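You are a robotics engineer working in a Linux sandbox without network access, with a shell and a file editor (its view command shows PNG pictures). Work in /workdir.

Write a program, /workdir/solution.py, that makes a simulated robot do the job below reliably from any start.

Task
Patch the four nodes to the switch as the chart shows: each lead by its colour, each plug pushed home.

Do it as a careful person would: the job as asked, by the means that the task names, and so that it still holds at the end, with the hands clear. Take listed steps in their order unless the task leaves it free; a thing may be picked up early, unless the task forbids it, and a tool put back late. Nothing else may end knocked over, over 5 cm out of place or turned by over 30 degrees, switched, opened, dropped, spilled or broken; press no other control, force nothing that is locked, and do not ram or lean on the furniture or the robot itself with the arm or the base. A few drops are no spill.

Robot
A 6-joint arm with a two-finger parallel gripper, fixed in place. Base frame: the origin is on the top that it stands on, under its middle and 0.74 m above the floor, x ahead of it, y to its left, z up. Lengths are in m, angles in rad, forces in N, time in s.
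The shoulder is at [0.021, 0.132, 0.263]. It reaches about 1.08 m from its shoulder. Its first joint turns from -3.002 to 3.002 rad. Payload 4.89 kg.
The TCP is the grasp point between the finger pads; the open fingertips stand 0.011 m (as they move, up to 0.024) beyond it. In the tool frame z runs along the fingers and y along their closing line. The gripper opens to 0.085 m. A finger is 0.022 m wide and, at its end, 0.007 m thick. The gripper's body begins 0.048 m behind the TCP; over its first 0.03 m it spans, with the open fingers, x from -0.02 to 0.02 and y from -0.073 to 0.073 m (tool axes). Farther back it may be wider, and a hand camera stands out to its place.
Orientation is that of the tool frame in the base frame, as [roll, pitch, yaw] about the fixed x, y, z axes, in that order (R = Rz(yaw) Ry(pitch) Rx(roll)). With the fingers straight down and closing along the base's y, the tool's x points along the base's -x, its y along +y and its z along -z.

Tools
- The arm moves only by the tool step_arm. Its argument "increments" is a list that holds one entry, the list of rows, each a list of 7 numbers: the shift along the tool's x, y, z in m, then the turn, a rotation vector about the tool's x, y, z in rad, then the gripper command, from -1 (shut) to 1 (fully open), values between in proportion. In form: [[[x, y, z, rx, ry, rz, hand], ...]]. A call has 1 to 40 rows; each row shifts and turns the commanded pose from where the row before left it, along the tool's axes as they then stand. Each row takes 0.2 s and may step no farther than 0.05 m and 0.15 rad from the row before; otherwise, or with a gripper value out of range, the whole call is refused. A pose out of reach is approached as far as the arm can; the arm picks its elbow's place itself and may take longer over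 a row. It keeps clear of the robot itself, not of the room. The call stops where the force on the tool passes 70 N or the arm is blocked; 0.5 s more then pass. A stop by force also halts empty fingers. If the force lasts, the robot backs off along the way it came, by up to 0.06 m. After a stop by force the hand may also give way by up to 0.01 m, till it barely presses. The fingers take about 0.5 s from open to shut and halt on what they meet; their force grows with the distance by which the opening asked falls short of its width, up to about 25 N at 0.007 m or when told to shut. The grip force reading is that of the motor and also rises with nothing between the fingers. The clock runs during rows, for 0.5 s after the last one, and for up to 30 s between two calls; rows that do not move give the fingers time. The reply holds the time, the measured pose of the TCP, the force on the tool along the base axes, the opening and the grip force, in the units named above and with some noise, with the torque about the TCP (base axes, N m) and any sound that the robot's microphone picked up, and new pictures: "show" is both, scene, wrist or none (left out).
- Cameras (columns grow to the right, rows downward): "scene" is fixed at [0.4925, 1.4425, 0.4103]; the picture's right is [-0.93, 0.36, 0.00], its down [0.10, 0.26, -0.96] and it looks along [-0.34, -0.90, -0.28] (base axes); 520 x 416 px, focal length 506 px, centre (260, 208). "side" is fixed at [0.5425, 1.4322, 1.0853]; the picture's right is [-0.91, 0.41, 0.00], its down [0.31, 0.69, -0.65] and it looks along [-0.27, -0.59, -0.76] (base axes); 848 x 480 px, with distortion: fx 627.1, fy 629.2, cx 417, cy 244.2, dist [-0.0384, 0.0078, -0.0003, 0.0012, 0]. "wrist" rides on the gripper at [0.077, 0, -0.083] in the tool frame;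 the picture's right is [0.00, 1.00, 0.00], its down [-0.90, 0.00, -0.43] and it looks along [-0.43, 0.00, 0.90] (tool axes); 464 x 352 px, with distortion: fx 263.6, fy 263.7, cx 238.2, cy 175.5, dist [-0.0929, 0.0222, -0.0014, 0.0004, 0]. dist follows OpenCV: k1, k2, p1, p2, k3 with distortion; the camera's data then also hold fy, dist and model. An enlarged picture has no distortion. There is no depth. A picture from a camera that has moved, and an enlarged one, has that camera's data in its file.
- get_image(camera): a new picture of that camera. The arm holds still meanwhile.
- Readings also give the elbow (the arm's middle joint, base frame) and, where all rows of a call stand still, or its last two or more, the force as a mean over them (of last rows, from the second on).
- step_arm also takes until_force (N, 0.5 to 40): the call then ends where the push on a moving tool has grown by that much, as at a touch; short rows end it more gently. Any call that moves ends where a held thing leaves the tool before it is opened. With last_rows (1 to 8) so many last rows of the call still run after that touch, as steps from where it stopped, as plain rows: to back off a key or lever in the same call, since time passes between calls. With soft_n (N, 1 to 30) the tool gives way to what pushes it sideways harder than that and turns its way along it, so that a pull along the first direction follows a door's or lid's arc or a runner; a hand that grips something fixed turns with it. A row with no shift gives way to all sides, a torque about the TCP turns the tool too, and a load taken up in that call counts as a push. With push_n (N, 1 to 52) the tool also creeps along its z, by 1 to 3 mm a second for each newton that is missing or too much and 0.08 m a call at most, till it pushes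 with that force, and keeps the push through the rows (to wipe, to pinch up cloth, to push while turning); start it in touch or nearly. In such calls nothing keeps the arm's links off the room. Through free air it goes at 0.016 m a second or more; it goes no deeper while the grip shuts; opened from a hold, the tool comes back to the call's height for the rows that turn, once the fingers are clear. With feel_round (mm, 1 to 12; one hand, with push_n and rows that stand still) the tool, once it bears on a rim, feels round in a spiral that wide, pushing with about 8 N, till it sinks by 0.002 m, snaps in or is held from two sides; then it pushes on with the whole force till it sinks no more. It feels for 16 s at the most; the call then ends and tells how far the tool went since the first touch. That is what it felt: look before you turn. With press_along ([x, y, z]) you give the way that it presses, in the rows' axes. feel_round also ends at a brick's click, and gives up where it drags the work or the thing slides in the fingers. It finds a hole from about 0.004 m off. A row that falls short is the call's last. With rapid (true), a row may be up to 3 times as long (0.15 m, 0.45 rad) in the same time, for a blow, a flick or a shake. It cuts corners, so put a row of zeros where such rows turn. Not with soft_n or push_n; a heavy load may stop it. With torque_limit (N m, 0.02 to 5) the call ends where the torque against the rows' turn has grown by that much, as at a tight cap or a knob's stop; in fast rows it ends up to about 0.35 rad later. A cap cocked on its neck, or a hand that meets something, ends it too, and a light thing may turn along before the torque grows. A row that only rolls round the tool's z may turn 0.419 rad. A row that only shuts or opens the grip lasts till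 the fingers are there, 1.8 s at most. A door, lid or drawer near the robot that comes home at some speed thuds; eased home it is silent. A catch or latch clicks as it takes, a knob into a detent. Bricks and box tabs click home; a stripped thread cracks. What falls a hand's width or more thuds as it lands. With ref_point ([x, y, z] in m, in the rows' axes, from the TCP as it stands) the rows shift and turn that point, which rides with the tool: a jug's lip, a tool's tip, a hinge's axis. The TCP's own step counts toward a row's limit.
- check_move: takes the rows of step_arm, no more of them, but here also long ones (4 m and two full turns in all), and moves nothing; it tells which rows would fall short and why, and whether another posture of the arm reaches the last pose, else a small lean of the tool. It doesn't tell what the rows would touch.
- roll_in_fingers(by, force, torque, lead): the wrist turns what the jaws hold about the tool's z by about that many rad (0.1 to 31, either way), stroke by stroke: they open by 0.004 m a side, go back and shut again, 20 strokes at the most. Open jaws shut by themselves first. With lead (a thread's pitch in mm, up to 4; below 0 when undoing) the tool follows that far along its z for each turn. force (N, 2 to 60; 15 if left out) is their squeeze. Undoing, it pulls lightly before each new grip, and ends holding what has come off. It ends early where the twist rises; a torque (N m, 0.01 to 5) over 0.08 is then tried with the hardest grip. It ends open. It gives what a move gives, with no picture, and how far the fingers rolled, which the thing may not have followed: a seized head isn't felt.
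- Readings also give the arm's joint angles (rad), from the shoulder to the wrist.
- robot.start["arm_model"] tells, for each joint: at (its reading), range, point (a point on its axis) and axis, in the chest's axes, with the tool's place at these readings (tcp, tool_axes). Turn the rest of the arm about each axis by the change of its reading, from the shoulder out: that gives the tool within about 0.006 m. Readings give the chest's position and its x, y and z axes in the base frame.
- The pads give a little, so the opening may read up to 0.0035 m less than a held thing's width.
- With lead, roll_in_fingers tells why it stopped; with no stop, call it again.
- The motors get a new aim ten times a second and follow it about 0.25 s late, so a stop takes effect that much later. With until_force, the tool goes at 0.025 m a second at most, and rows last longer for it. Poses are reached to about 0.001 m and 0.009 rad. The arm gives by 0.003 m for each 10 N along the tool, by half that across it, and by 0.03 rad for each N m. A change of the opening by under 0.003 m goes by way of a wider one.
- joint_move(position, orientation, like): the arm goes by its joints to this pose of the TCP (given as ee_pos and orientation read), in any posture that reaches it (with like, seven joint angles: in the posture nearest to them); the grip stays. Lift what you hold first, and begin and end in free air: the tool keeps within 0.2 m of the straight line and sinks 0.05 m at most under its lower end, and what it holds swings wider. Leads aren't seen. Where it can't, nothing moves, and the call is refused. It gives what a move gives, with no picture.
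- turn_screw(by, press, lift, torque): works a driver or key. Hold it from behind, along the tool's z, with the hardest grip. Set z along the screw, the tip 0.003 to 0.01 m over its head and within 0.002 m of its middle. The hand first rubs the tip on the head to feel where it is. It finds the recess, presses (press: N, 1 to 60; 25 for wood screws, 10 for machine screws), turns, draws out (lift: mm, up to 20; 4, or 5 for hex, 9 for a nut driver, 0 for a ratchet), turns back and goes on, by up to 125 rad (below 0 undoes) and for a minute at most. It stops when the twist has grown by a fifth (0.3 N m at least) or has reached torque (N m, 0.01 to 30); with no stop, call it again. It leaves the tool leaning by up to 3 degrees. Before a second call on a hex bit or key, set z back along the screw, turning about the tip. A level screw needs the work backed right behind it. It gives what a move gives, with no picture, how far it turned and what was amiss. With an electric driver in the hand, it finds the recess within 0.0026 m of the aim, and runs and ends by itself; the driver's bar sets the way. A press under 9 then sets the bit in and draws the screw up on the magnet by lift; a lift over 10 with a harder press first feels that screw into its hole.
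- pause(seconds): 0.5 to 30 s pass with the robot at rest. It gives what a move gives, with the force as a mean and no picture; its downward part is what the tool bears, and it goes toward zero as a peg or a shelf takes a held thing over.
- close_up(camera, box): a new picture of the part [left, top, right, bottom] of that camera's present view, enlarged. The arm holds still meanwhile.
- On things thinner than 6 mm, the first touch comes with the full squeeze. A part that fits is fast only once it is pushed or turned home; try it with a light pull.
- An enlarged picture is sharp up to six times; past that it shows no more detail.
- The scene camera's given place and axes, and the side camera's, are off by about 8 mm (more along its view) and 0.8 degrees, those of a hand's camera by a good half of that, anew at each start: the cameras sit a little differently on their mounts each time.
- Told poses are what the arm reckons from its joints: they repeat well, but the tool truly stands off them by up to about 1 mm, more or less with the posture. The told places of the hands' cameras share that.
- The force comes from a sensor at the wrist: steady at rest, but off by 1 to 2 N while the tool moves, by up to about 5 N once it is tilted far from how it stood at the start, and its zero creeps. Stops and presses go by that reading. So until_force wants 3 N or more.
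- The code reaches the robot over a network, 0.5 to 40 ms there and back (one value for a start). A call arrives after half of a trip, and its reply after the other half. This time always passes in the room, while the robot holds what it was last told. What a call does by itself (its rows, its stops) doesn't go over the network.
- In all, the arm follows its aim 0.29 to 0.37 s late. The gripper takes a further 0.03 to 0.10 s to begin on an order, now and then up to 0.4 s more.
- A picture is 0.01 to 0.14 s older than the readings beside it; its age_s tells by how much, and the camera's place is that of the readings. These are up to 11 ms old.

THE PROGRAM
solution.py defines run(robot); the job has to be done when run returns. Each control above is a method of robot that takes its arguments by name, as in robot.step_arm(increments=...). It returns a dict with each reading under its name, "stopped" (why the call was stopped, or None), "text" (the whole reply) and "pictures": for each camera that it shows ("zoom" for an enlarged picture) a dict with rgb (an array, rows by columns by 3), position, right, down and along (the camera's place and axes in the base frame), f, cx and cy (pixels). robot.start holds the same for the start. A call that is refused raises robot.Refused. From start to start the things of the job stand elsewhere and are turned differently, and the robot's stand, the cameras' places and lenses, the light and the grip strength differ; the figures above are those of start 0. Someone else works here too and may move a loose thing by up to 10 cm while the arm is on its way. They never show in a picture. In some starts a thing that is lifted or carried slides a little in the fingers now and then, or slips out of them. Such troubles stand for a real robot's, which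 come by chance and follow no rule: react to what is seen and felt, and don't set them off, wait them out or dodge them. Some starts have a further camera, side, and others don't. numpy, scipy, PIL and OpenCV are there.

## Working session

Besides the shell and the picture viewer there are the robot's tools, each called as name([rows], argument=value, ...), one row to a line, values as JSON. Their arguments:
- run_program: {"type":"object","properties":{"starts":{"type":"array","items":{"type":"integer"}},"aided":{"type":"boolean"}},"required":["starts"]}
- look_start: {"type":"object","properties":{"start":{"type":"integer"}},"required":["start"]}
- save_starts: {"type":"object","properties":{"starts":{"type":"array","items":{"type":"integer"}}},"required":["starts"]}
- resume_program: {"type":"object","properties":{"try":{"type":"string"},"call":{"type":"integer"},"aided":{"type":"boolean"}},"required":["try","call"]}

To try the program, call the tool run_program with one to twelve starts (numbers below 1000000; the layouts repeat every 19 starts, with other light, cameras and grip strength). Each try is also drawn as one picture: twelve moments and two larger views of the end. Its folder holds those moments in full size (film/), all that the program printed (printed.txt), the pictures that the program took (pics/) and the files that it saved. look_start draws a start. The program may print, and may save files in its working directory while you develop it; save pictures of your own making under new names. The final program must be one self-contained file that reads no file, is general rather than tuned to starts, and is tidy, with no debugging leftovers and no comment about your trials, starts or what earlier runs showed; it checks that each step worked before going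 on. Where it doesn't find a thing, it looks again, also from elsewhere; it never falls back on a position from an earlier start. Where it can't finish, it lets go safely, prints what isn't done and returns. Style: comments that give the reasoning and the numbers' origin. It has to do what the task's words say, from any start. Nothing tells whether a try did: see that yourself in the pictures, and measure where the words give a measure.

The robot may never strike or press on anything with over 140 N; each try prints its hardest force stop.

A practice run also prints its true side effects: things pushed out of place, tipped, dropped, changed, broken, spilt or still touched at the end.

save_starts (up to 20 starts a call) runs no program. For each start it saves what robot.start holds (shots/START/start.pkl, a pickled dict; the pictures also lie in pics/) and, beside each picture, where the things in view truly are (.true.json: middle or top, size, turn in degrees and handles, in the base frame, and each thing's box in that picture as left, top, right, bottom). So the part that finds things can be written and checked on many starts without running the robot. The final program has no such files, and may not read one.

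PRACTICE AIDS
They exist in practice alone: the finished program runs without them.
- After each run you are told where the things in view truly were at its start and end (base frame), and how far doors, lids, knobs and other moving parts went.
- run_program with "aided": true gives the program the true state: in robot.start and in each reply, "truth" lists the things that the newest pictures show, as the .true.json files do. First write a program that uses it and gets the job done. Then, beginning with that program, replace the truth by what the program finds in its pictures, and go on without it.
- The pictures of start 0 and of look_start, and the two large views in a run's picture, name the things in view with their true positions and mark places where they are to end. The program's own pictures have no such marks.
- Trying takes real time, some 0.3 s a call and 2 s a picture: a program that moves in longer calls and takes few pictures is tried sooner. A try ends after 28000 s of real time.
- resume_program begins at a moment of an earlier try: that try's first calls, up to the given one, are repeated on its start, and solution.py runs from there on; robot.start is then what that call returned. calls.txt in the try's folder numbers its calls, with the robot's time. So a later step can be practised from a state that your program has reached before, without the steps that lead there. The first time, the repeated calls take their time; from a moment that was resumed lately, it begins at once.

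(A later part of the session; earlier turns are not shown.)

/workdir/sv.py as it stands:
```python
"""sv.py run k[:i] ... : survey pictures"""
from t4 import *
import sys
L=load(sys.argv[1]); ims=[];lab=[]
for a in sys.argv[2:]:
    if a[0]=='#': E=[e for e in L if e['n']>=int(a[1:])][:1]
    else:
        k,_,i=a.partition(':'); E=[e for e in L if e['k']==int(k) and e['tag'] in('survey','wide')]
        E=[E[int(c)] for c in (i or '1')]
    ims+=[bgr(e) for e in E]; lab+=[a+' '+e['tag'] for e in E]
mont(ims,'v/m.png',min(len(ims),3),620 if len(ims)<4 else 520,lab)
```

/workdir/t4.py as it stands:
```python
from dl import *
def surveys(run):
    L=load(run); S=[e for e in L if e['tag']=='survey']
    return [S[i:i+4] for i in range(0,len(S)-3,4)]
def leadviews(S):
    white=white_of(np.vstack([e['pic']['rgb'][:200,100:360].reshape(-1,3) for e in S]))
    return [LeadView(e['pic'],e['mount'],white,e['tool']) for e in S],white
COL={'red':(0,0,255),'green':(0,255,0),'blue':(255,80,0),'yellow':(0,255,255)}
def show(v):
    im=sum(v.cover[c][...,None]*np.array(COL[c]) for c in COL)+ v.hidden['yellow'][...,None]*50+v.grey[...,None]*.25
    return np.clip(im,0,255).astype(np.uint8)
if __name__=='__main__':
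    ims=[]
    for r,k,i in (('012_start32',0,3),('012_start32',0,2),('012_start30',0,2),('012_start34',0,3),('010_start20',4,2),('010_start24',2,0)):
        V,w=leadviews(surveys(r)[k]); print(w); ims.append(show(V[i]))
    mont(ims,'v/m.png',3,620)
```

run_program(starts=[95,98,99,101,102,103,104,105,107,108,110,113], aided=true)

```text
start 95: the program ran to its end; ended at 913 s after 490 calls; force stops 0; side effects: none; picture: runs/018_start95/film.png
truly, at the start (base frame, m): red patch lead middle [0.309, 0.762, 0.003]; red patch plug middle [0.215, 0.759, 0.006], turned 78.0 degrees; red patch plug middle [0.224, 0.801, 0.007], turned 79.0 degrees; green patch lead middle [0.233, 0.6, 0.003]; green patch plug middle [0.141, 0.584, 0.006], turned 87.0 degrees; green patch plug middle [0.143, 0.627, 0.006], turned 87.0 degrees; yellow patch lead middle [0.219, 0.806, 0.003]; yellow patch plug middle [0.13, 0.776, 0.006], turned 95.0 degrees; yellow patch plug middle [0.126, 0.819, 0.006], turned 95.0 degrees; blue patch lead middle [0.238, 0.721, 0.003]; blue patch plug middle [0.162, 0.683, 0.006], turned 120.0 degrees; blue patch plug middle [0.14, 0.72, 0.006], turned 120.0 degrees
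truly, at the end (base frame, m): red patch lead middle [0.168, 0.666, 0.022]; red patch plug middle [0.087, 0.587, 0.042], turned 89.0 degrees; red patch plug middle [0.091, 0.75, 0.042], turned 87.0 degrees; green patch lead middle [0.177, 0.659, 0.023]; green patch plug middle [0.089, 0.633, 0.043], turned 89.0 degrees; green patch plug middle [0.09, 0.691, 0.042], turned 89.0 degrees; yellow patch lead middle [0.358, 0.855, 0.004]; yellow patch plug middle [0.439, 0.815, 0.007], turned -127.0 degrees; yellow patch plug middle [0.442, 0.836, 0.006], turned -91.0 degrees; blue patch lead middle [0.17, 0.794, 0.021]; blue patch plug middle [0.09, 0.721, 0.042], turned 91.0 degrees; blue patch plug middle [0.095, 0.884, 0.042], turned 88.0 degrees; power module middle [0.277, 0.955, 0.025], turned 90.0 degrees; grey relay middle [0.277, 0.997, 0.022], turned 90.0 degrees; yellow node module middle [0.177, 0.955, 0.03], turned 90.0 degrees; module holder middle [0.175, 0.976, 0.007], turned 90.0 degrees
the fingers didn't close on the yellow lead as they should; looking again
the fingers met something beside the yellow plug; looking again
the fingers didn't close on the yellow lead as they should; looking again
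the fingers didn't close on the yellow lead as they should; looking again
the fingers didn't close on the yellow lead as they should; looking again
the fingers didn't close on the yellow lead as they should; looking again
the fingers didn't close on the yellow lead as they should; looking again
Stopped: too many troubles (dev)
Not patched: 4, C

start 98: the program ran to its end; ended at 926 s after 513 calls; force stops 0; side effects: none; picture: runs/018_start98/film.png
truly, at the start (base frame, m): red patch lead middle [0.283, 0.789, 0.003]; red patch plug middle [0.191, 0.769, 0.006], turned 89.0 degrees; red patch plug middle [0.191, 0.812, 0.006], turned 89.0 degrees; green patch lead middle [0.255, 0.582, 0.003]; green patch plug middle [0.162, 0.583, 0.006], turned 77.0 degrees; green patch plug middle [0.172, 0.625, 0.006], turned 77.0 degrees; yellow patch lead middle [0.302, 0.886, 0.003]; yellow patch plug middle [0.212, 0.863, 0.006], turned 91.0 degrees; yellow patch plug middle [0.211, 0.906, 0.006], turned 91.0 degrees; blue patch lead middle [0.303, 0.708, 0.003]; blue patch plug middle [0.215, 0.673, 0.006], turned 98.0 degrees; blue patch plug middle [0.209, 0.716, 0.006], turned 98.0 degrees; orange t-shirt middle [0.127, 0.393, 0.03], its own corners (two of the hem, then the upper outer ends) [[0.162, 0.382, 0.002], [0.152, 0.324, 0.002], [0.171, 0.361, 0.023], [0.092, 0.393, 0.002]], the middle of its top edge [0.093, 0.33, 0.002], 21% lying open; patch chart middle [-0.1, 0.727, 0.13], turned 98.0 degrees; patch rig middle [0.049, 0.74, 0.04], turned 91.0 degrees
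truly, at the end (base frame, m): red patch lead middle [0.188, 0.678, 0.021]; red patch plug middle [0.113, 0.595, 0.042], turned 94.0 degrees; red patch plug middle [0.106, 0.757, 0.042], turned 90.0 degrees; green patch lead middle [0.196, 0.668, 0.023]; green patch plug middle [0.11, 0.641, 0.042], turned 93.0 degrees; green patch plug middle [0.108, 0.699, 0.042], turned 93.0 degrees; yellow patch lead middle [0.191, 0.822, 0.025]; yellow patch plug middle [0.105, 0.788, 0.042], turned 93.0 degrees; yellow patch plug middle [0.101, 0.846, 0.042], turned 92.0 degrees; blue patch lead middle [0.184, 0.813, 0.024]; blue patch plug middle [0.106, 0.729, 0.042], turned 95.0 degrees; blue patch plug middle [0.102, 0.891, 0.042], turned 91.0 degrees; patch rig middle [0.044, 0.741, 0.04], turned 93.0 degrees; yellow node module middle [0.178, 0.955, 0.031], turned 90.0 degrees; green node module middle [0.083, 0.955, 0.031], turned 90.0 degrees; orange node module middle [0.178, 0.997, 0.031], turned 90.0 degrees
All four leads are patched and latched.

start 99: the program ran to its end; ended at 763 s after 433 calls; force stops 0; side effects: none; picture: runs/018_start99/film.png
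truly, at the start (base frame, m): red patch lead middle [0.3, 0.768, 0.003]; red patch plug middle [0.207, 0.754, 0.006], turned 85.0 degrees; red patch plug middle [0.211, 0.797, 0.006], turned 85.0 degrees; green patch lead middle [0.298, 0.612, 0.003]; green patch plug middle [0.208, 0.584, 0.006], turned 94.0 degrees; green patch plug middle [0.205, 0.627, 0.006], turned 94.0 degrees; yellow patch lead middle [0.256, 0.902, 0.003]; yellow patch plug middle [0.181, 0.849, 0.006], turned 115.0 degrees; yellow patch plug middle [0.162, 0.888, 0.006], turned 115.0 degrees; blue patch lead middle [0.229, 0.708, 0.003]; blue patch plug middle [0.138, 0.686, 0.006], turned 90.0 degrees; blue patch plug middle [0.138, 0.729, 0.006], turned 90.0 degrees; orange t-shirt middle [0.127, 0.393, 0.03], its own corners (two of the hem, then the upper outer ends) [[0.162, 0.382, 0.001], [0.152, 0.324, 0.002], [0.171, 0.361, 0.023], [0.092, 0.393, 0.001]], the middle of its top edge [0.093, 0.329, 0.002], 21% lying open
truly, at the end (base frame, m): red patch lead middle [0.177, 0.681, 0.023]; red patch plug middle [0.102, 0.596, 0.042], turned 96.0 degrees; red patch plug middle [0.092, 0.758, 0.042], turned 91.0 degrees; green patch lead middle [0.185, 0.676, 0.021]; green patch plug middle [0.1, 0.641, 0.042], turned 93.0 degrees; green patch plug middle [0.095, 0.699, 0.042], turned 94.0 degrees; yellow patch lead middle [0.177, 0.82, 0.024]; yellow patch plug middle [0.09, 0.789, 0.042], turned 94.0 degrees; yellow patch plug middle [0.087, 0.847, 0.042], turned 93.0 degrees; blue patch lead middle [0.168, 0.817, 0.021]; blue patch plug middle [0.094, 0.73, 0.042], turned 96.0 degrees; blue patch plug middle [0.084, 0.892, 0.042], turned 91.0 degrees; patch rig middle [0.031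, 0.74, 0.039], turned 94.0 degrees; yellow node module middle [0.178, 0.955, 0.03], turned 90.0 degrees; green node module middle [0.083, 0.955, 0.03], turned 90.0 degrees; orange node module middle [0.178, 0.997, 0.03], turned 90.0 degrees
a pose is out of reach; looking again
All four leads are patched and latched.

start 101: the program ran to its end; ended at 754 s after 423 calls; force stops 0; side effects: none; picture: runs/018_start101/film.png
truly, at the start (base frame, m): red patch lead middle [0.283, 0.791, 0.003]; red patch plug middle [0.193, 0.762, 0.006], turned 95.0 degrees; red patch plug middle [0.19, 0.805, 0.006], turned 95.0 degrees; green patch lead middle [0.266, 0.614, 0.003]; green patch plug middle [0.174, 0.595, 0.006], turned 89.0 degrees; green patch plug middle [0.175, 0.638, 0.006], turned 89.0 degrees; yellow patch lead middle [0.309, 0.891, 0.003]; yellow patch plug middle [0.218, 0.87, 0.006], turned 90.0 degrees; yellow patch plug middle [0.218, 0.913, 0.006], turned 90.0 degrees; blue patch lead middle [0.247, 0.7, 0.003]; blue patch plug middle [0.156, 0.676, 0.006], turned 91.0 degrees; blue patch plug middle [0.155, 0.719, 0.006], turned 91.0 degrees; patch chart middle [-0.11, 0.743, 0.13], turned 92.0 degrees; patch rig middle [0.046, 0.744, 0.04], turned 90.0 degrees; orange t-shirt middle [0.127, 0.393, 0.03], its own corners (two of the hem, then the upper outer ends) [[0.162, 0.382, 0.002], [0.152, 0.324, 0.002], [0.171, 0.361, 0.023], [0.092, 0.393, 0.002]], the middle of its top edge [0.093, 0.329, 0.002], 21% lying open
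truly, at the end (base frame, m): red patch lead middle [0.187, 0.677, 0.022]; red patch plug middle [0.108, 0.597, 0.042], turned 93.0 degrees; red patch plug middle [0.108, 0.759, 0.042], turned 87.0 degrees; green patch lead middle [0.196, 0.671, 0.023]; green patch plug middle [0.108, 0.642, 0.042], turned 90.0 degrees; green patch plug middle [0.108, 0.7, 0.042], turned 91.0 degrees; yellow patch lead middle [0.196, 0.82, 0.025]; yellow patch plug middle [0.107, 0.79, 0.042], turned 90.0 degrees; yellow patch plug middle [0.107, 0.848, 0.042], turned 90.0 degrees; blue patch lead middle [0.187, 0.813, 0.021]; blue patch plug middle [0.108, 0.731, 0.042], turned 93.0 degrees; blue patch plug middle [0.107, 0.893, 0.042], turned 89.0 degrees; patch rig middle [0.046, 0.744, 0.04], turned 90.0 degrees; yellow node module middle [0.178, 0.955, 0.031], turned 90.0 degrees; green node module middle [0.083, 0.955, 0.031], turned 90.0 degrees; power module middle [0.278, 0.955, 0.026], turned 90.0 degrees
All four leads are patched and latched.

start 102: the program ran to its end; ended at 760 s after 412 calls; force stops 0; side effects: none; picture: runs/018_start102/film.png
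truly, at the start (base frame, m): red patch lead middle [0.283, 0.798, 0.003]; red patch plug middle [0.193, 0.77, 0.006], turned 94.0 degrees; red patch plug middle [0.19, 0.813, 0.006], turned 94.0 degrees; green patch lead middle [0.3, 0.613, 0.003]; green patch plug middle [0.212, 0.582, 0.006], turned 96.0 degrees; green patch plug middle [0.207, 0.625, 0.006], turned 96.0 degrees; yellow patch lead middle [0.257, 0.871, 0.003]; yellow patch plug middle [0.165, 0.855, 0.006], turned 87.0 degrees; yellow patch plug middle [0.168, 0.898, 0.006], turned 87.0 degrees; blue patch lead middle [0.271, 0.687, 0.003]; blue patch plug middle [0.177, 0.685, 0.006], turned 78.0 degrees; blue patch plug middle [0.186, 0.727, 0.006], turned 78.0 degrees; patch chart middle [-0.098, 0.761, 0.13], turned 91.0 degrees; orange t-shirt middle [0.127, 0.393, 0.03], its own corners (two of the hem, then the upper outer ends) [[0.162, 0.382, 0.002], [0.152, 0.324, 0.002], [0.171, 0.361, 0.023], [0.092, 0.393, 0.002]], the middle of its top edge [0.093, 0.33, 0.002], 21% lying open; patch rig middle [0.038, 0.74, 0.04], turned 90.0 degrees
truly, at the end (base frame, m): red patch lead middle [0.179, 0.671, 0.023]; red patch plug middle [0.1, 0.591, 0.042], turned 91.0 degrees; red patch plug middle [0.101, 0.754, 0.042], turned 87.0 degrees; green patch lead middle [0.188, 0.667, 0.022]; green patch plug middle [0.1, 0.637, 0.042], turned 90.0 degrees; green patch plug middle [0.1, 0.695, 0.042], turned 91.0 degrees; yellow patch lead middle [0.188, 0.814, 0.023]; yellow patch plug middle [0.1, 0.785, 0.042], turned 90.0 degrees; yellow patch plug middle [0.1, 0.843, 0.042], turned 90.0 degrees; blue patch lead middle [0.18, 0.808, 0.022]; blue patch plug middle [0.1, 0.726, 0.042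], turned 93.0 degrees; blue patch plug middle [0.101, 0.888, 0.042], turned 89.0 degrees; patch rig middle [0.038, 0.74, 0.04], turned 90.0 degrees; yellow node module middle [0.178, 0.955, 0.031], turned 90.0 degrees; green node module middle [0.083, 0.955, 0.031], turned 90.0 degrees; patch chart middle [-0.098, 0.761, 0.13], turned 91.0 degrees
All four leads are patched and latched.

start 103: the program ran to its end; ended at 802 s after 447 calls; force stops 0; side effects: none; picture: runs/018_start103/film.png
truly, at the start (base frame, m): red patch lead middle [0.23, 0.787, 0.003]; red patch plug middle [0.137, 0.769, 0.006], turned 87.0 degrees; red patch plug middle [0.139, 0.812, 0.006], turned 87.0 degrees; green patch lead middle [0.274, 0.62, 0.003]; green patch plug middle [0.184, 0.596, 0.006], turned 92.0 degrees; green patch plug middle [0.182, 0.639, 0.006], turned 92.0 degrees; yellow patch lead middle [0.307, 0.885, 0.003]; yellow patch plug middle [0.22, 0.85, 0.006], turned 99.0 degrees; yellow patch plug middle [0.214, 0.893, 0.006], turned 99.0 degrees; blue patch lead middle [0.272, 0.717, 0.003]; blue patch plug middle [0.182, 0.691, 0.006], turned 93.0 degrees; blue patch plug middle [0.18, 0.734, 0.006], turned 93.0 degrees; orange t-shirt middle [0.127, 0.393, 0.03], its own corners (two of the hem, then the upper outer ends) [[0.162, 0.382, 0.002], [0.152, 0.324, 0.002], [0.171, 0.361, 0.023], [0.092, 0.393, 0.002]], the middle of its top edge [0.093, 0.329, 0.002], 21% lying open
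truly, at the end (base frame, m): red patch lead middle [0.175, 0.672, 0.021]; red patch plug middle [0.096, 0.59, 0.042], turned 90.0 degrees; red patch plug middle [0.098, 0.753, 0.042], turned 87.0 degrees; green patch lead middle [0.159, 0.696, 0.028]; green patch plug middle [0.097, 0.636, 0.042], turned 90.0 degrees; green patch plug middle [0.097, 0.694, 0.042], turned 89.0 degrees; yellow patch lead middle [0.187, 0.811, 0.024]; yellow patch plug middle [0.098, 0.784, 0.042], turned 89.0 degrees; yellow patch plug middle [0.099, 0.842, 0.042], turned 89.0 degrees; blue patch lead middle [0.179, 0.807, 0.024]; blue patch plug middle [0.097, 0.725, 0.042], turned 93.0 degrees; blue patch plug middle [0.101, 0.887, 0.042], turned 87.0 degrees; patch rig middle [0.036, 0.74, 0.04], turned 89.0 degrees; yellow node module middle [0.178, 0.955, 0.031], turned 90.0 degrees; green node module middle [0.083, 0.955, 0.031], turned 90.0 degrees; patch chart middle [-0.083, 0.723, 0.13], turned 89.0 degrees
All four leads are patched and latched.

start 104: the program ran to its end; ended at 1376 s after 735 calls; force stops 0; side effects: none; picture: runs/018_start104/film.png
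truly, at the start (base frame, m): red patch lead middle [0.262, 0.765, 0.003]; red patch plug middle [0.168, 0.762, 0.006], turned 79.0 degrees; red patch plug middle [0.176, 0.804, 0.006], turned 79.0 degrees; green patch lead middle [0.226, 0.62, 0.003]; green patch plug middle [0.135, 0.599, 0.006], turned 90.0 degrees; green patch plug middle [0.135, 0.642, 0.006], turned 90.0 degrees; yellow patch lead middle [0.28, 0.859, 0.003]; yellow patch plug middle [0.187, 0.849, 0.006], turned 83.0 degrees; yellow patch plug middle [0.192, 0.892, 0.006], turned 83.0 degrees; blue patch lead middle [0.313, 0.687, 0.003]; blue patch plug middle [0.222, 0.663, 0.006], turned 92.0 degrees; blue patch plug middle [0.221, 0.706, 0.006], turned 92.0 degrees; orange t-shirt middle [0.127, 0.393, 0.03], its own corners (two of the hem, then the upper outer ends) [[0.162, 0.382, 0.002], [0.152, 0.324, 0.002], [0.171, 0.361, 0.023], [0.092, 0.393, 0.002]], the middle of its top edge [0.093, 0.329, 0.002], 21% lying open
truly, at the end (base frame, m): red patch lead middle [0.174, 0.676, 0.02]; red patch plug middle [0.098, 0.595, 0.042], turned 94.0 degrees; red patch plug middle [0.094, 0.757, 0.042], turned 89.0 degrees; green patch lead middle [0.153, 0.713, 0.034]; green patch plug middle [0.097, 0.641, 0.042], turned 94.0 degrees; green patch plug middle [0.095, 0.697, 0.042], turned 90.0 degrees; yellow patch lead middle [0.179, 0.825, 0.027]; yellow patch plug middle [0.093, 0.788, 0.042], turned 91.0 degrees; yellow patch plug middle [0.091, 0.845, 0.042], turned 91.0 degrees; blue patch lead middle [0.15, 0.814, 0.045]; blue patch plug middle [0.094, 0.729, 0.042], turned 94.0 degrees; blue patch plug middle [0.09, 0.891, 0.043], turned 89.0 degrees; patch rig middle [0.032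, 0.741, 0.04], turned 92.0 degrees; yellow node module middle [0.178, 0.955, 0.031], turned 90.0 degrees; green node module middle [0.083, 0.955, 0.031], turned 90.0 degrees; patch chart middle [-0.108, 0.758, 0.13], turned 87.0 degrees
the lead was stopped on its way; looking again
the fingers didn't close on the green lead as they should; looking again
the fingers met something beside the yellow plug; looking again
the fingers met something beside the yellow plug; looking again
a pose is out of reach; looking again
the lead was stopped on its way; looking again
All four leads are patched and latched.

start 105: the program ran to its end; ended at 980 s after 517 calls; force stops 1, the hardest at 462 N; side effects: none; picture: runs/018_start105/film.png
truly, at the start (base frame, m): red patch lead middle [0.671, -0.222, 0.003]; red patch plug middle [0.696, -0.313, 0.006], turned -178.0 degrees; red patch plug middle [0.653, -0.314, 0.006], turned -178.0 degrees; green patch lead middle [0.811, -0.213, 0.003]; green patch plug middle [0.857, -0.295, 0.006], turned -164.0 degrees; green patch plug middle [0.816, -0.307, 0.006], turned -164.0 degrees; yellow patch lead middle [0.559, -0.205, 0.003]; yellow patch plug middle [0.595, -0.292, 0.006], turned -171.0 degrees; yellow patch plug middle [0.552, -0.299, 0.006], turned -171.0 degrees; blue patch lead middle [0.763, -0.283, 0.003]; blue patch plug middle [0.773, -0.376, 0.006], turned 173.0 degrees; blue patch plug middle [0.73, -0.371, 0.006], turned 173.0 degrees; carrier board leaflet middle [0.31, -0.591, 0.133], turned 180.0 degrees; card holder middle [0.146, -0.322, 0.007], turned 180.0 degrees; red node module middle [0.453, -0.417, 0.031], turned 180.0 degrees; orange node module middle [0.453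, -0.322, 0.031], turned 180.0 degrees
truly, at the end (base frame, m): red patch lead middle [0.776, -0.338, 0.022]; red patch plug middle [0.858, -0.416, 0.042], turned -177.0 degrees; red patch plug middle [0.695, -0.419, 0.042], turned 178.0 degrees; green patch lead middle [0.784, -0.33, 0.02]; green patch plug middle [0.813, -0.417, 0.042], turned -179.0 degrees; green patch plug middle [0.755, -0.418, 0.041], turned 178.0 degrees; yellow patch lead middle [0.665, -0.32, 0.024]; yellow patch plug middle [0.78, -0.364, 0.014], turned 152.0 degrees; yellow patch plug middle [0.607, -0.42, 0.042], turned 178.0 degrees; blue patch lead middle [0.642, -0.341, 0.021]; blue patch plug middle [0.724, -0.419, 0.042], turned -177.0 degrees; blue patch plug middle [0.561, -0.421, 0.042], turned 178.0 degrees; orange t-shirt middle [1.057, -0.373, 0.03], its own corners (two of the hem, then the upper outer ends) [[1.068, -0.338, 0.002], [1.126, -0.348, 0.002], [1.089, -0.329, 0.023], [1.057, -0.408, 0.002]], the middle of its top edge [1.12, -0.407, 0.002], 21% lying open; patch rig middle [0.711, -0.481, 0.04], turned -179.0 degrees; power module middle [0.495, -0.222, 0.026], turned 180.0 degrees; yellow node module middle [0.495, -0.322, 0.031], turned 180.0 degrees
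the yellow plug lay on its side; looking again
the yellow plug lay on its side; looking again
the lead slipped out of the fingers; looking again
the fingers didn't close on the blue lead as they should; looking again
the fingers didn't close on the blue lead as they should; looking again
the fingers didn't close on the blue lead as they should; looking again
no free red plug shows; looking again
Stopped: too many troubles (dev)
Not patched: 3, 4, D

start 107: the program ran to its end; ended at 1000 s after 538 calls; force stops 0; side effects: none; picture: runs/018_start107/film.png
truly, at the start (base frame, m): red patch lead middle [0.253, 0.781, 0.003]; red patch plug middle [0.164, 0.752, 0.006], turned 95.0 degrees; red patch plug middle [0.16, 0.794, 0.006], turned 95.0 degrees; green patch lead middle [0.319, 0.6, 0.004]; green patch plug middle [0.226, 0.594, 0.006], turned 80.0 degrees; green patch plug middle [0.233, 0.637, 0.007], turned 80.0 degrees; yellow patch lead middle [0.318, 0.864, 0.003]; yellow patch plug middle [0.232, 0.827, 0.006], turned 100.0 degrees; yellow patch plug middle [0.225, 0.87, 0.006], turned 100.0 degrees; blue patch lead middle [0.234, 0.637, 0.003]; blue patch plug middle [0.14, 0.639, 0.006], turned 75.0 degrees; blue patch plug middle [0.151, 0.681, 0.006], turned 75.0 degrees; orange t-shirt middle [0.127, 0.393, 0.03], its own corners (two of the hem, then the upper outer ends) [[0.162, 0.382, 0.002], [0.152, 0.324, 0.002], [0.171, 0.361, 0.023], [0.092, 0.393, 0.002]], the middle of its top edge [0.093, 0.329, 0.002], 21% lying open
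truly, at the end (base frame, m): red patch lead middle [0.179, 0.673, 0.023]; red patch plug middle [0.1, 0.591, 0.042], turned 91.0 degrees; red patch plug middle [0.1, 0.754, 0.042], turned 88.0 degrees; green patch lead middle [0.182, 0.665, 0.028]; green patch plug middle [0.099, 0.637, 0.042], turned -89.0 degrees; green patch plug middle [0.099, 0.695, 0.042], turned -90.0 degrees; yellow patch lead middle [0.188, 0.814, 0.023]; yellow patch plug middle [0.1, 0.785, 0.042], turned 90.0 degrees; yellow patch plug middle [0.101, 0.843, 0.042], turned 90.0 degrees; blue patch lead middle [0.179, 0.806, 0.022]; blue patch plug middle [0.1, 0.725, 0.042], turned 91.0 degrees; blue patch plug middle [0.099, 0.889, 0.042], turned 88.0 degrees; patch rig middle [0.038, 0.74, 0.04], turned 90.0 degrees; yellow node module middle [0.178, 0.955, 0.031], turned 90.0 degrees; green node module middle [0.083, 0.955, 0.031], turned 90.0 degrees; patch chart middle [-0.099, 0.759, 0.13], turned 90.0 degrees
the green plug lay on its side; looking again
the fingers met something beside the green plug; looking again
the green plug isn't where it was; looking again
the fingers met something beside the green plug; looking again
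the green plug lay on its side; looking again
All four leads are patched and latched.

start 108: the program ran to its end; ended at 707 s after 403 calls; force stops 0; side effects: none; picture: runs/018_start108/film.png
truly, at the start (base frame, m): red patch lead middle [0.243, 0.788, 0.003]; red patch plug middle [0.153, 0.761, 0.006], turned 93.0 degrees; red patch plug middle [0.15, 0.803, 0.006], turned 93.0 degrees; green patch lead middle [0.33, 0.619, 0.003]; green patch plug middle [0.241, 0.592, 0.006], turned 94.0 degrees; green patch plug middle [0.238, 0.635, 0.006], turned 94.0 degrees; yellow patch lead middle [0.342, 0.817, 0.003]; yellow patch plug middle [0.253, 0.791, 0.007], turned 92.0 degrees; yellow patch plug middle [0.25, 0.834, 0.006], turned 93.0 degrees; blue patch lead middle [0.248, 0.684, 0.003]; blue patch plug middle [0.154, 0.67, 0.006], turned 85.0 degrees; blue patch plug middle [0.158, 0.713, 0.006], turned 85.0 degrees
truly, at the end (base frame, m): red patch lead middle [0.186, 0.673, 0.021]; red patch plug middle [0.107, 0.594, 0.042], turned 92.0 degrees; red patch plug middle [0.108, 0.756, 0.042], turned 87.0 degrees; green patch lead middle [0.195, 0.666, 0.023]; green patch plug middle [0.107, 0.639, 0.042], turned 89.0 degrees; green patch plug middle [0.107, 0.697, 0.042], turned 89.0 degrees; yellow patch lead middle [0.196, 0.82, 0.022]; yellow patch plug middle [0.109, 0.787, 0.042], turned 89.0 degrees; yellow patch plug middle [0.109, 0.845, 0.042], turned 89.0 degrees; blue patch lead middle [0.188, 0.809, 0.023]; blue patch plug middle [0.109, 0.728, 0.042], turned 92.0 degrees; blue patch plug middle [0.109, 0.89, 0.042], turned 87.0 degrees; patch rig middle [0.046, 0.743, 0.04], turned 89.0 degrees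; yellow node module middle [0.176, 0.955, 0.031], turned 90.0 degrees; green node module middle [0.081, 0.955, 0.031], turned 90.0 degrees; patch chart middle [-0.084, 0.736, 0.13], turned 87.0 degrees
the yellow plug lay on its side; looking again
All four leads are patched and latched.

start 110: the program did not end by itself; ended at 146 s after 67 calls; force stops 0; side effects: none; picture: runs/018_start110/film.png
truly, at the start (base frame, m): red patch lead middle [0.229, 0.783, 0.003]; red patch plug middle [0.141, 0.754, 0.006], turned 95.0 degrees; red patch plug middle [0.135, 0.795, 0.006], turned 92.0 degrees; green patch lead middle [0.31, 0.61, 0.003]; green patch plug middle [0.217, 0.6, 0.006], turned 83.0 degrees; green patch plug middle [0.222, 0.643, 0.006], turned 83.0 degrees; yellow patch lead middle [0.239, 0.835, 0.004]; yellow patch plug middle [0.151, 0.862, 0.006], turned 60.0 degrees; yellow patch plug middle [0.161, 0.88, 0.006], turned 73.0 degrees; blue patch lead middle [0.306, 0.759, 0.004]; blue patch plug middle [0.215, 0.737, 0.006], turned 90.0 degrees; blue patch plug middle [0.214, 0.78, 0.007], turned 90.0 degrees
truly, at the end (base frame, m): red patch lead middle [0.229, 0.782, 0.003]; red patch plug middle [0.141, 0.754, 0.006], turned 94.0 degrees; red patch plug middle [0.135, 0.795, 0.006], turned 92.0 degrees; green patch lead middle [0.37, 0.627, 0.003]; green patch plug middle [0.279, 0.604, 0.006], turned 90.0 degrees; green patch plug middle [0.278, 0.645, 0.007], turned 95.0 degrees; yellow patch lead middle [0.239, 0.835, 0.004]; yellow patch plug middle [0.151, 0.862, 0.006], turned 60.0 degrees; yellow patch plug middle [0.161, 0.88, 0.006], turned 73.0 degrees; blue patch lead middle [0.367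, 0.704, 0.003]; blue patch plug middle [0.273, 0.688, 0.007], turned 85.0 degrees; blue patch plug middle [0.281, 0.745, 0.006], turned 77.0 degrees; patch rig middle [0.036, 0.74, 0.04], turned 90.0 degrees; yellow node module middle [0.176, 0.955, 0.031], turned 90.0 degrees; green node module middle [0.081, 0.955, 0.031], turned 90.0 degrees; orange node module middle [0.176, 0.997, 0.031], turned 90.0 degrees

start 113: the program ran to its end; ended at 558 s after 298 calls; force stops 0; side effects: none; picture: runs/018_start113/film.png
truly, at the start (base frame, m): red patch lead middle [0.652, -0.197, 0.003]; red patch plug middle [0.695, -0.28, 0.006], turned -166.0 degrees; red patch plug middle [0.653, -0.291, 0.006], turned -166.0 degrees; green patch lead middle [0.864, -0.227, 0.003]; green patch plug middle [0.864, -0.321, 0.006], turned 167.0 degrees; green patch plug middle [0.822, -0.311, 0.006], turned 167.0 degrees; yellow patch lead middle [0.55, -0.189, 0.003]; yellow patch plug middle [0.59, -0.274, 0.006], turned -168.0 degrees; yellow patch plug middle [0.548, -0.283, 0.006], turned -168.0 degrees; blue patch lead middle [0.781, -0.215, 0.003]; blue patch plug middle [0.782, -0.309, 0.006], turned 167.0 degrees; blue patch plug middle [0.74, -0.299, 0.006], turned 167.0 degrees; orange node module middle [0.453, -0.322, 0.031], turned -180.0 degrees; grey relay middle [0.453, -0.222, 0.023], turned -180.0 degrees; yellow node module middle [0.495, -0.322, 0.031], turned -180.0 degrees; power module middle [0.495, -0.222, 0.026], turned 180.0 degrees
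truly, at the end (base frame, m): red patch lead middle [0.763, -0.276, 0.021]; red patch plug middle [0.844, -0.354, 0.042], turned -177.0 degrees; red patch plug middle [0.682, -0.356, 0.041], turned 178.0 degrees; green patch lead middle [0.811, -0.096, 0.003]; green patch plug middle [0.843, -0.176, 0.006], turned -180.0 degrees; green patch plug middle [0.806, -0.194, 0.007], turned -167.0 degrees; yellow patch lead middle [0.597, -0.248, 0.027]; yellow patch plug middle [0.607, -0.303, 0.025], turned 10.0 degrees; yellow patch plug middle [0.593, -0.357, 0.042], turned 180.0 degrees; blue patch lead middle [0.629, -0.278, 0.02]; blue patch plug middle [0.711, -0.356, 0.041], turned 180.0 degrees; blue patch plug middle [0.548, -0.358, 0.042], turned 178.0 degrees; patch rig middle [0.697, -0.418, 0.04], turned -179.0 degrees; yellow node module middle [0.495, -0.322, 0.031], turned -180.0 degrees; power module middle [0.495, -0.222, 0.026], turned 180.0 degrees; module holder middle [0.474, -0.325, 0.007], turned 180.0 degrees
the lead was stopped on its way; looking again
Stopped: the bench can't be looked over
Not patched: B, 1, 4
```

```bash
cd /workdir; ls runs/018_start110 runs/018_start105; echo; cat runs/018_start110/details.txt; tail -5 runs/018_start110/calls.txt | cut -c1-300; cat runs/018_start110/printed.txt; echo ======; cat runs/018_start105/details.txt | cut -c1-260
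```

```text
runs/018_start105:
calls.txt
details.txt
film
film.png
log.pkl
pics
printed.txt
solution.py

runs/018_start110:
calls.txt
details.txt
film
film.png
pics
printed.txt
solution.py

S0 #27  r(55,14,6,5°) r(49,55,6,2°) y(66,122,6,-34°) y(75,140,6,-17°) g(131,-141,6,-6°) g(136,-98,6,-6°) b(129,-4,6,0°) b(128,40,6,-0°)
  lay green [190.  -97.5   6. ] 0.5 False
  above [-0.3  0.5  0. ] -1 0 0.035 True  cost 0.0 grip 0.0145 [-0.8  0.2  0.4]
  heights [290, 290]S1 #47  r(55,14,6,5°) r(49,55,6,2°) y(66,122,6,-34°) y(76,140,6,-18°) g(192,-96,6,4°) g(192,-137,6,2°) b(129,-4,6,0°) b(128,40,6,-1°)
  lay blue [190.  -52.5   6. ] 4.5 False
  above [-0.5  0.1  0. ] 0 -1 0.019 True  cost 3.7 grip 0.0145 [-0.6  0.5  0.9]
  heights [290, 290]   [57 stop: stopped in row 5: the force on the tool changed by as much as was aske]
63 142.6 s get_image
64 144.2 s step_arm
65 144.2 s get_image
66 145.7 s step_arm
67 145.7 s get_image
======
S0 #27  r(118,55,6,1°) r(118,12,6,1°) y(135,156,6,8°) y(141,113,6,8°) g(133,-150,6,17°) g(122,-108,6,16°) b(53,-65,6,-8°) b(59,-22,6,-8°)
  lay yellow [190.  107.5   6. ] 0.5 False
  above [-0.1 -0.6  0. ] 1 -1 0.046 True  cost 0.0 grip 0.0144 [-1.   0.7 -0.8]
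  heights [290, 290]S1 #47  r(118,55,6,1°) r(118,12,6,1°) y(190,106,6,-4°) y(195,150,6,-4°) g(133,-150,6,17°) g(122,-108,6,16°) b(53,-65,6,-8°) b(59,-22,6,-8°)
  lay red [190.    7.5   6. ] 0.7 False
  above [-0.1  0.   0. ] 0 0 0.017 True  cost 0.0 grip 0.0148 [-0.8  0.9 -0.7]
  heights [290, 290]   [57 stop: stopped in row 5: the force on the tool changed by as much as was aske]
S2 #67  r(189,43,6,1°) r(190,6,6,-4°) y(190,106,6,-4°) y(195,150,6,-4°) g(133,-150,6,16°) g(122,-108,6,16°) b(59,-22,6,-8°) b(53,-65,6,-8°)
  first blue D [70. 89. 70.] D:-0 D:-1 D:1 D:0 D:5 D:5 2:1 2:1 2:2 2:2 2:6 2:7
  above [-0.4  0.1  0. ] -1 1 0.034 True  cost 0.0 grip 0.0144 [-0.3  1.  -1.4]
  heights [290, 290]  rig 34/ [ 0.  -0.1 -0.2 -0.1]  hover D [-2.7 -0.4 -1.9] -5.6 0.111 across 0.2
  push 14/1 11/1 9/3 6/4 6/6 5/9 5/10 4/12 1/9 True [ 0.7  0.3 -0.3] pull -6.0 0.3
S3 #106 D r(189,43,6,1°) r(190,6,6,-4°) y(193,151,6,-4°) y(172,126,6,-19°) g(133,-150,6,17°) g(122,-108,6,16°) b(119,13,6,54°)
  above [-0.8 -0.3  0. ] 1 1 0.04 True  cost 0.0 grip 0.0144 [-0.1 -0.6 -0.9]
  rig ABC/ [0.3 0.1 0.6 0.1]  hover 2 [ 0.6 -0.1 -0.6] -3.8 0.034 across 0.9
  push 14/1 11/-0 8/2 7/4 5/4 4/6 4/8 3/11 1/12 -1/10 True [-1.   0.2 -0.3] pull -5.6 0.3
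S4 #146 2D r(189,43,6,1°) r(190,6,6,-4°) y(172,126,6,-19°) y(192,152,6,-4°) g(133,-150,6,16°) g(121,-108,6,16°)
  lay green [ 190.  -152.5    6. ] 0.6 False
  above [-0.3  0.5  0. ] -1 0 0.023 True  cost 0.0 grip 0.0144 [-0.2  0.6 -1.4]
  heights [290, 290]S5 #166 2D r(189,43,6,1°) r(190,6,6,-4°) y(172,126,6,-19°) y(192,152,6,-4°) g(195,-110,6,-1°) g(191,-155,6,-5°)
  first red A [ 100. -114.   70.] 3:1 3:1 3:1 3:1 3:4 3:6 A:1 A:3 A:-0 A:1 A:0 A:-0
  above [-0.7 -0.1  0. ] 0 3 0.022 True  cost 0.0 grip 0.0144 [-0.9  0.8 -1.3]
  heights [290, 290]  rig 1/A [-0.7  0.9 -2.1  0.9]  hover A [ 0.5 -0.3  0.7] -4.9 0.008 across 0.2
  push 14/-0 12/3 10/4 9/4 6/3 5/7 5/9 4/11 2/11 1/10 True [ 0.9 -1.  -1.3] pull -6.0 0.1
  rig /B134/34C/ [-0.6 -0.9  1.3 -0.9]S6 #204 A2D r(184,-17,6,-87°) y(174,124,6,-19°) y(194,150,6,-5°) g(173,-117,6,4°) g(188,-158,6,-8°)
  above [-0.8  0.4  0. ] 0 4 0.033 True  cost 0.0 grip 0.0144 [ 0.  -0.  -0.5]
  rig B/ [ 0.5 -1.   0.1 -1. ]  hover 3 [ 1.3 -0.5  1.2] -1.0 0.024 across 0.1
  push 13/0 12/3 9/4 8/4 6/5 6/7 5/9 5/11 2/11 1/10 True [ 0.9  0.  -0.8] pull -5.5 0.3
S7 #244 A32D y(174,125,6,-19°) y(194,151,6,-5°) g(172,-116,6,4°) g(187,-158,6,-8°)
  first green 1 [100. -80.  70.] 1:3 1:1 1:0 1:0 1:0 1:1 B:9 B:7 B:6 B:7 B:4 B:5
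  above [-0.   0.2  0. ] -1 0 0.029 True  cost 0.0 grip 0.0144 [-0.1  0.5 -1.2]
  heights [290, 290]  rig 4/ [0.5 0.3 0.8 0.3]  hover 1 [ 1.  -0.6  1.2] -1.1 0.02 across 0.4
  push 13/0 11/2 9/4 8/4 6/5 6/7 5/9 4/11 2/10 0/10 True [ 0.5 -0.3 -0.4] pull -7.9 0.3
S8 #285 A312D y(173,125,6,-19°) y(194,150,6,-5°) g(156,-167,6,81°)
  above [-0.7  0.6  0. ] 0 3 0.027 True  cost 0.0 grip 0.0144 [ 0.1 -0.2  0. ]
  hover B [ 1.1 -0.4  0.4] -2.6 0.025 across 0.4
  push 14/-0 12/0 9/1 7/4 5/3 3/7 2/9 2/11 -0/11 -2/9 True [-1.5 -0.3 -0.6] pull -4.5 0.2
  rig /4/4C/ [-2.  -0.1  0.8 -0.1]S9 #326 A3B12D y(193,152,6,-4°) y(172,127,6,-18°)
  first yellow C [130.  68.  70.] C:10 C:10 C:7 C:9 C:4 C:7 4:8 4:10 4:6 4:10 4:6 4:11
  above [-0.2 -0.6  0. ] 1 0 0.048 True  cost 0.8 grip 0.0144 [-0.4  0.9 -1.4]
  heights [290, 290]  hover C [-1.2 -0.5 -0.4] -1.1 0.005 across 0.3
  push 13/0 10/2 8/4 7/4 6/6 5/8 5/11 2/10 1/9 True [1.3 0.  0.4] pull -4.6 0.2
S10 #365 A3CB12D y(132,100,6,-60°)
  above [-1.   0.5  0. ] 0 -19 0.207 True  cost 2.0 grip 0.0128 [-0.2  0.4 -0.5]
  roll [60. 53.  6.]
  heights [70, 70]the yellow plug lay on its side; looking again
S11 #383 A3CB12D y(61,76,6,-20°)
  above [-2.9 -0.1  0. ] -1 16 0.26 True  cost 0.0 grip 0.0188 [-0.4  0.8 -1.8]
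  roll [150.  23.   6.]
  heights [70, 70]the yellow plug lay on its side; looking again
S12 #401 A3CB12D y(149,21,10,49°)
  lay yellow [60. 53.  6.] -9.4 True
  cost 0.6 grip 0.0024 [ 0.4 -0.6 -1.1]
  heights [70, 70]S13 #420 A3CB12D y(63,61,6,-18°)
  above [-3.4 -0.3  0. ] -1 17 0.274 True  cost 0.0 grip 0.0188 [-0.7  0.7 -1.5]
  roll [90. 53.  6.]
  heights [70, 70]   [428 stop: stopped in row 10: the force on the tool passed its limit at 462 N (th]
the lead slipped out of the fingers; looking again
  rig lost [ 2.2 -1.3  0. ]
  skip 0.1 -0.2 0.19
S14 #444 A3CB12 b(73,321,26,-1°)
  above [0.1 2.5 1.3] -5 -19 0.028 False  cost 0.0 grip 0.0 [-0.7  0.9 -2.5]
the fingers didn't close on the blue lead as they should; looking again
  rig lost [ 2.2 -1.3  0. ]
  skip 0.1 -0.2 0.19
S15 #469 ACB12 b(75,320,28,-0°)
  above [-0.1  3.5  1.2] -7 -20 0.018 False  cost 0.0 grip 0.0 [-1.4  1.4 -2. ]
the fingers didn't close on the blue lead as they should; looking again
  rig lost [ 2.2 -1.3  0. ]
  skip 0.1 -0.2 0.19
S16 #494 ACB12 b(72,320,27,1°)
  lay blue [60. 35.  6.] -9.4 True
  cost 0.6 grip 0.0 [ 0.4  0.9 -0.8]
the fingers didn't close on the blue lead as they should; looking again
  rig lost [ 2.2 -1.3  0. ]
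  skip 0.1 -0.2 0.19
S17 #517 ACB12 b(71,319,27,5°)
no free red plug shows; looking again
Stopped: too many troubles (dev)
Not patched: 3, 4, D
```

```bash
cd /workdir; sed -n 420,432p runs/018_start105/calls.txt; ls runs/018_start105/film; python sv.py 018_start105 10:1 11:1 13:1 '#423' 14:1 14:2
```

```text
420 777.2 s get_image
421 781.0 s step_arm
422 783.3 s step_arm
423 783.3 s get_image
424 783.3 s close_up
425 784.8 s step_arm
426 787.2 s step_arm
427 788.7 s step_arm
428 793.4 s step_arm
429 795.7 s step_arm
430 795.7 s get_image
431 797.4 s step_arm
432 797.4 s get_image
00_0s.png
01_19s.png
02_70s.png
03_96s.png
04_150s.png
05_206s.png
06_278s.png
07_383s.png
08_499s.png
09_637s.png
10_787s.png
11_980s.png
```

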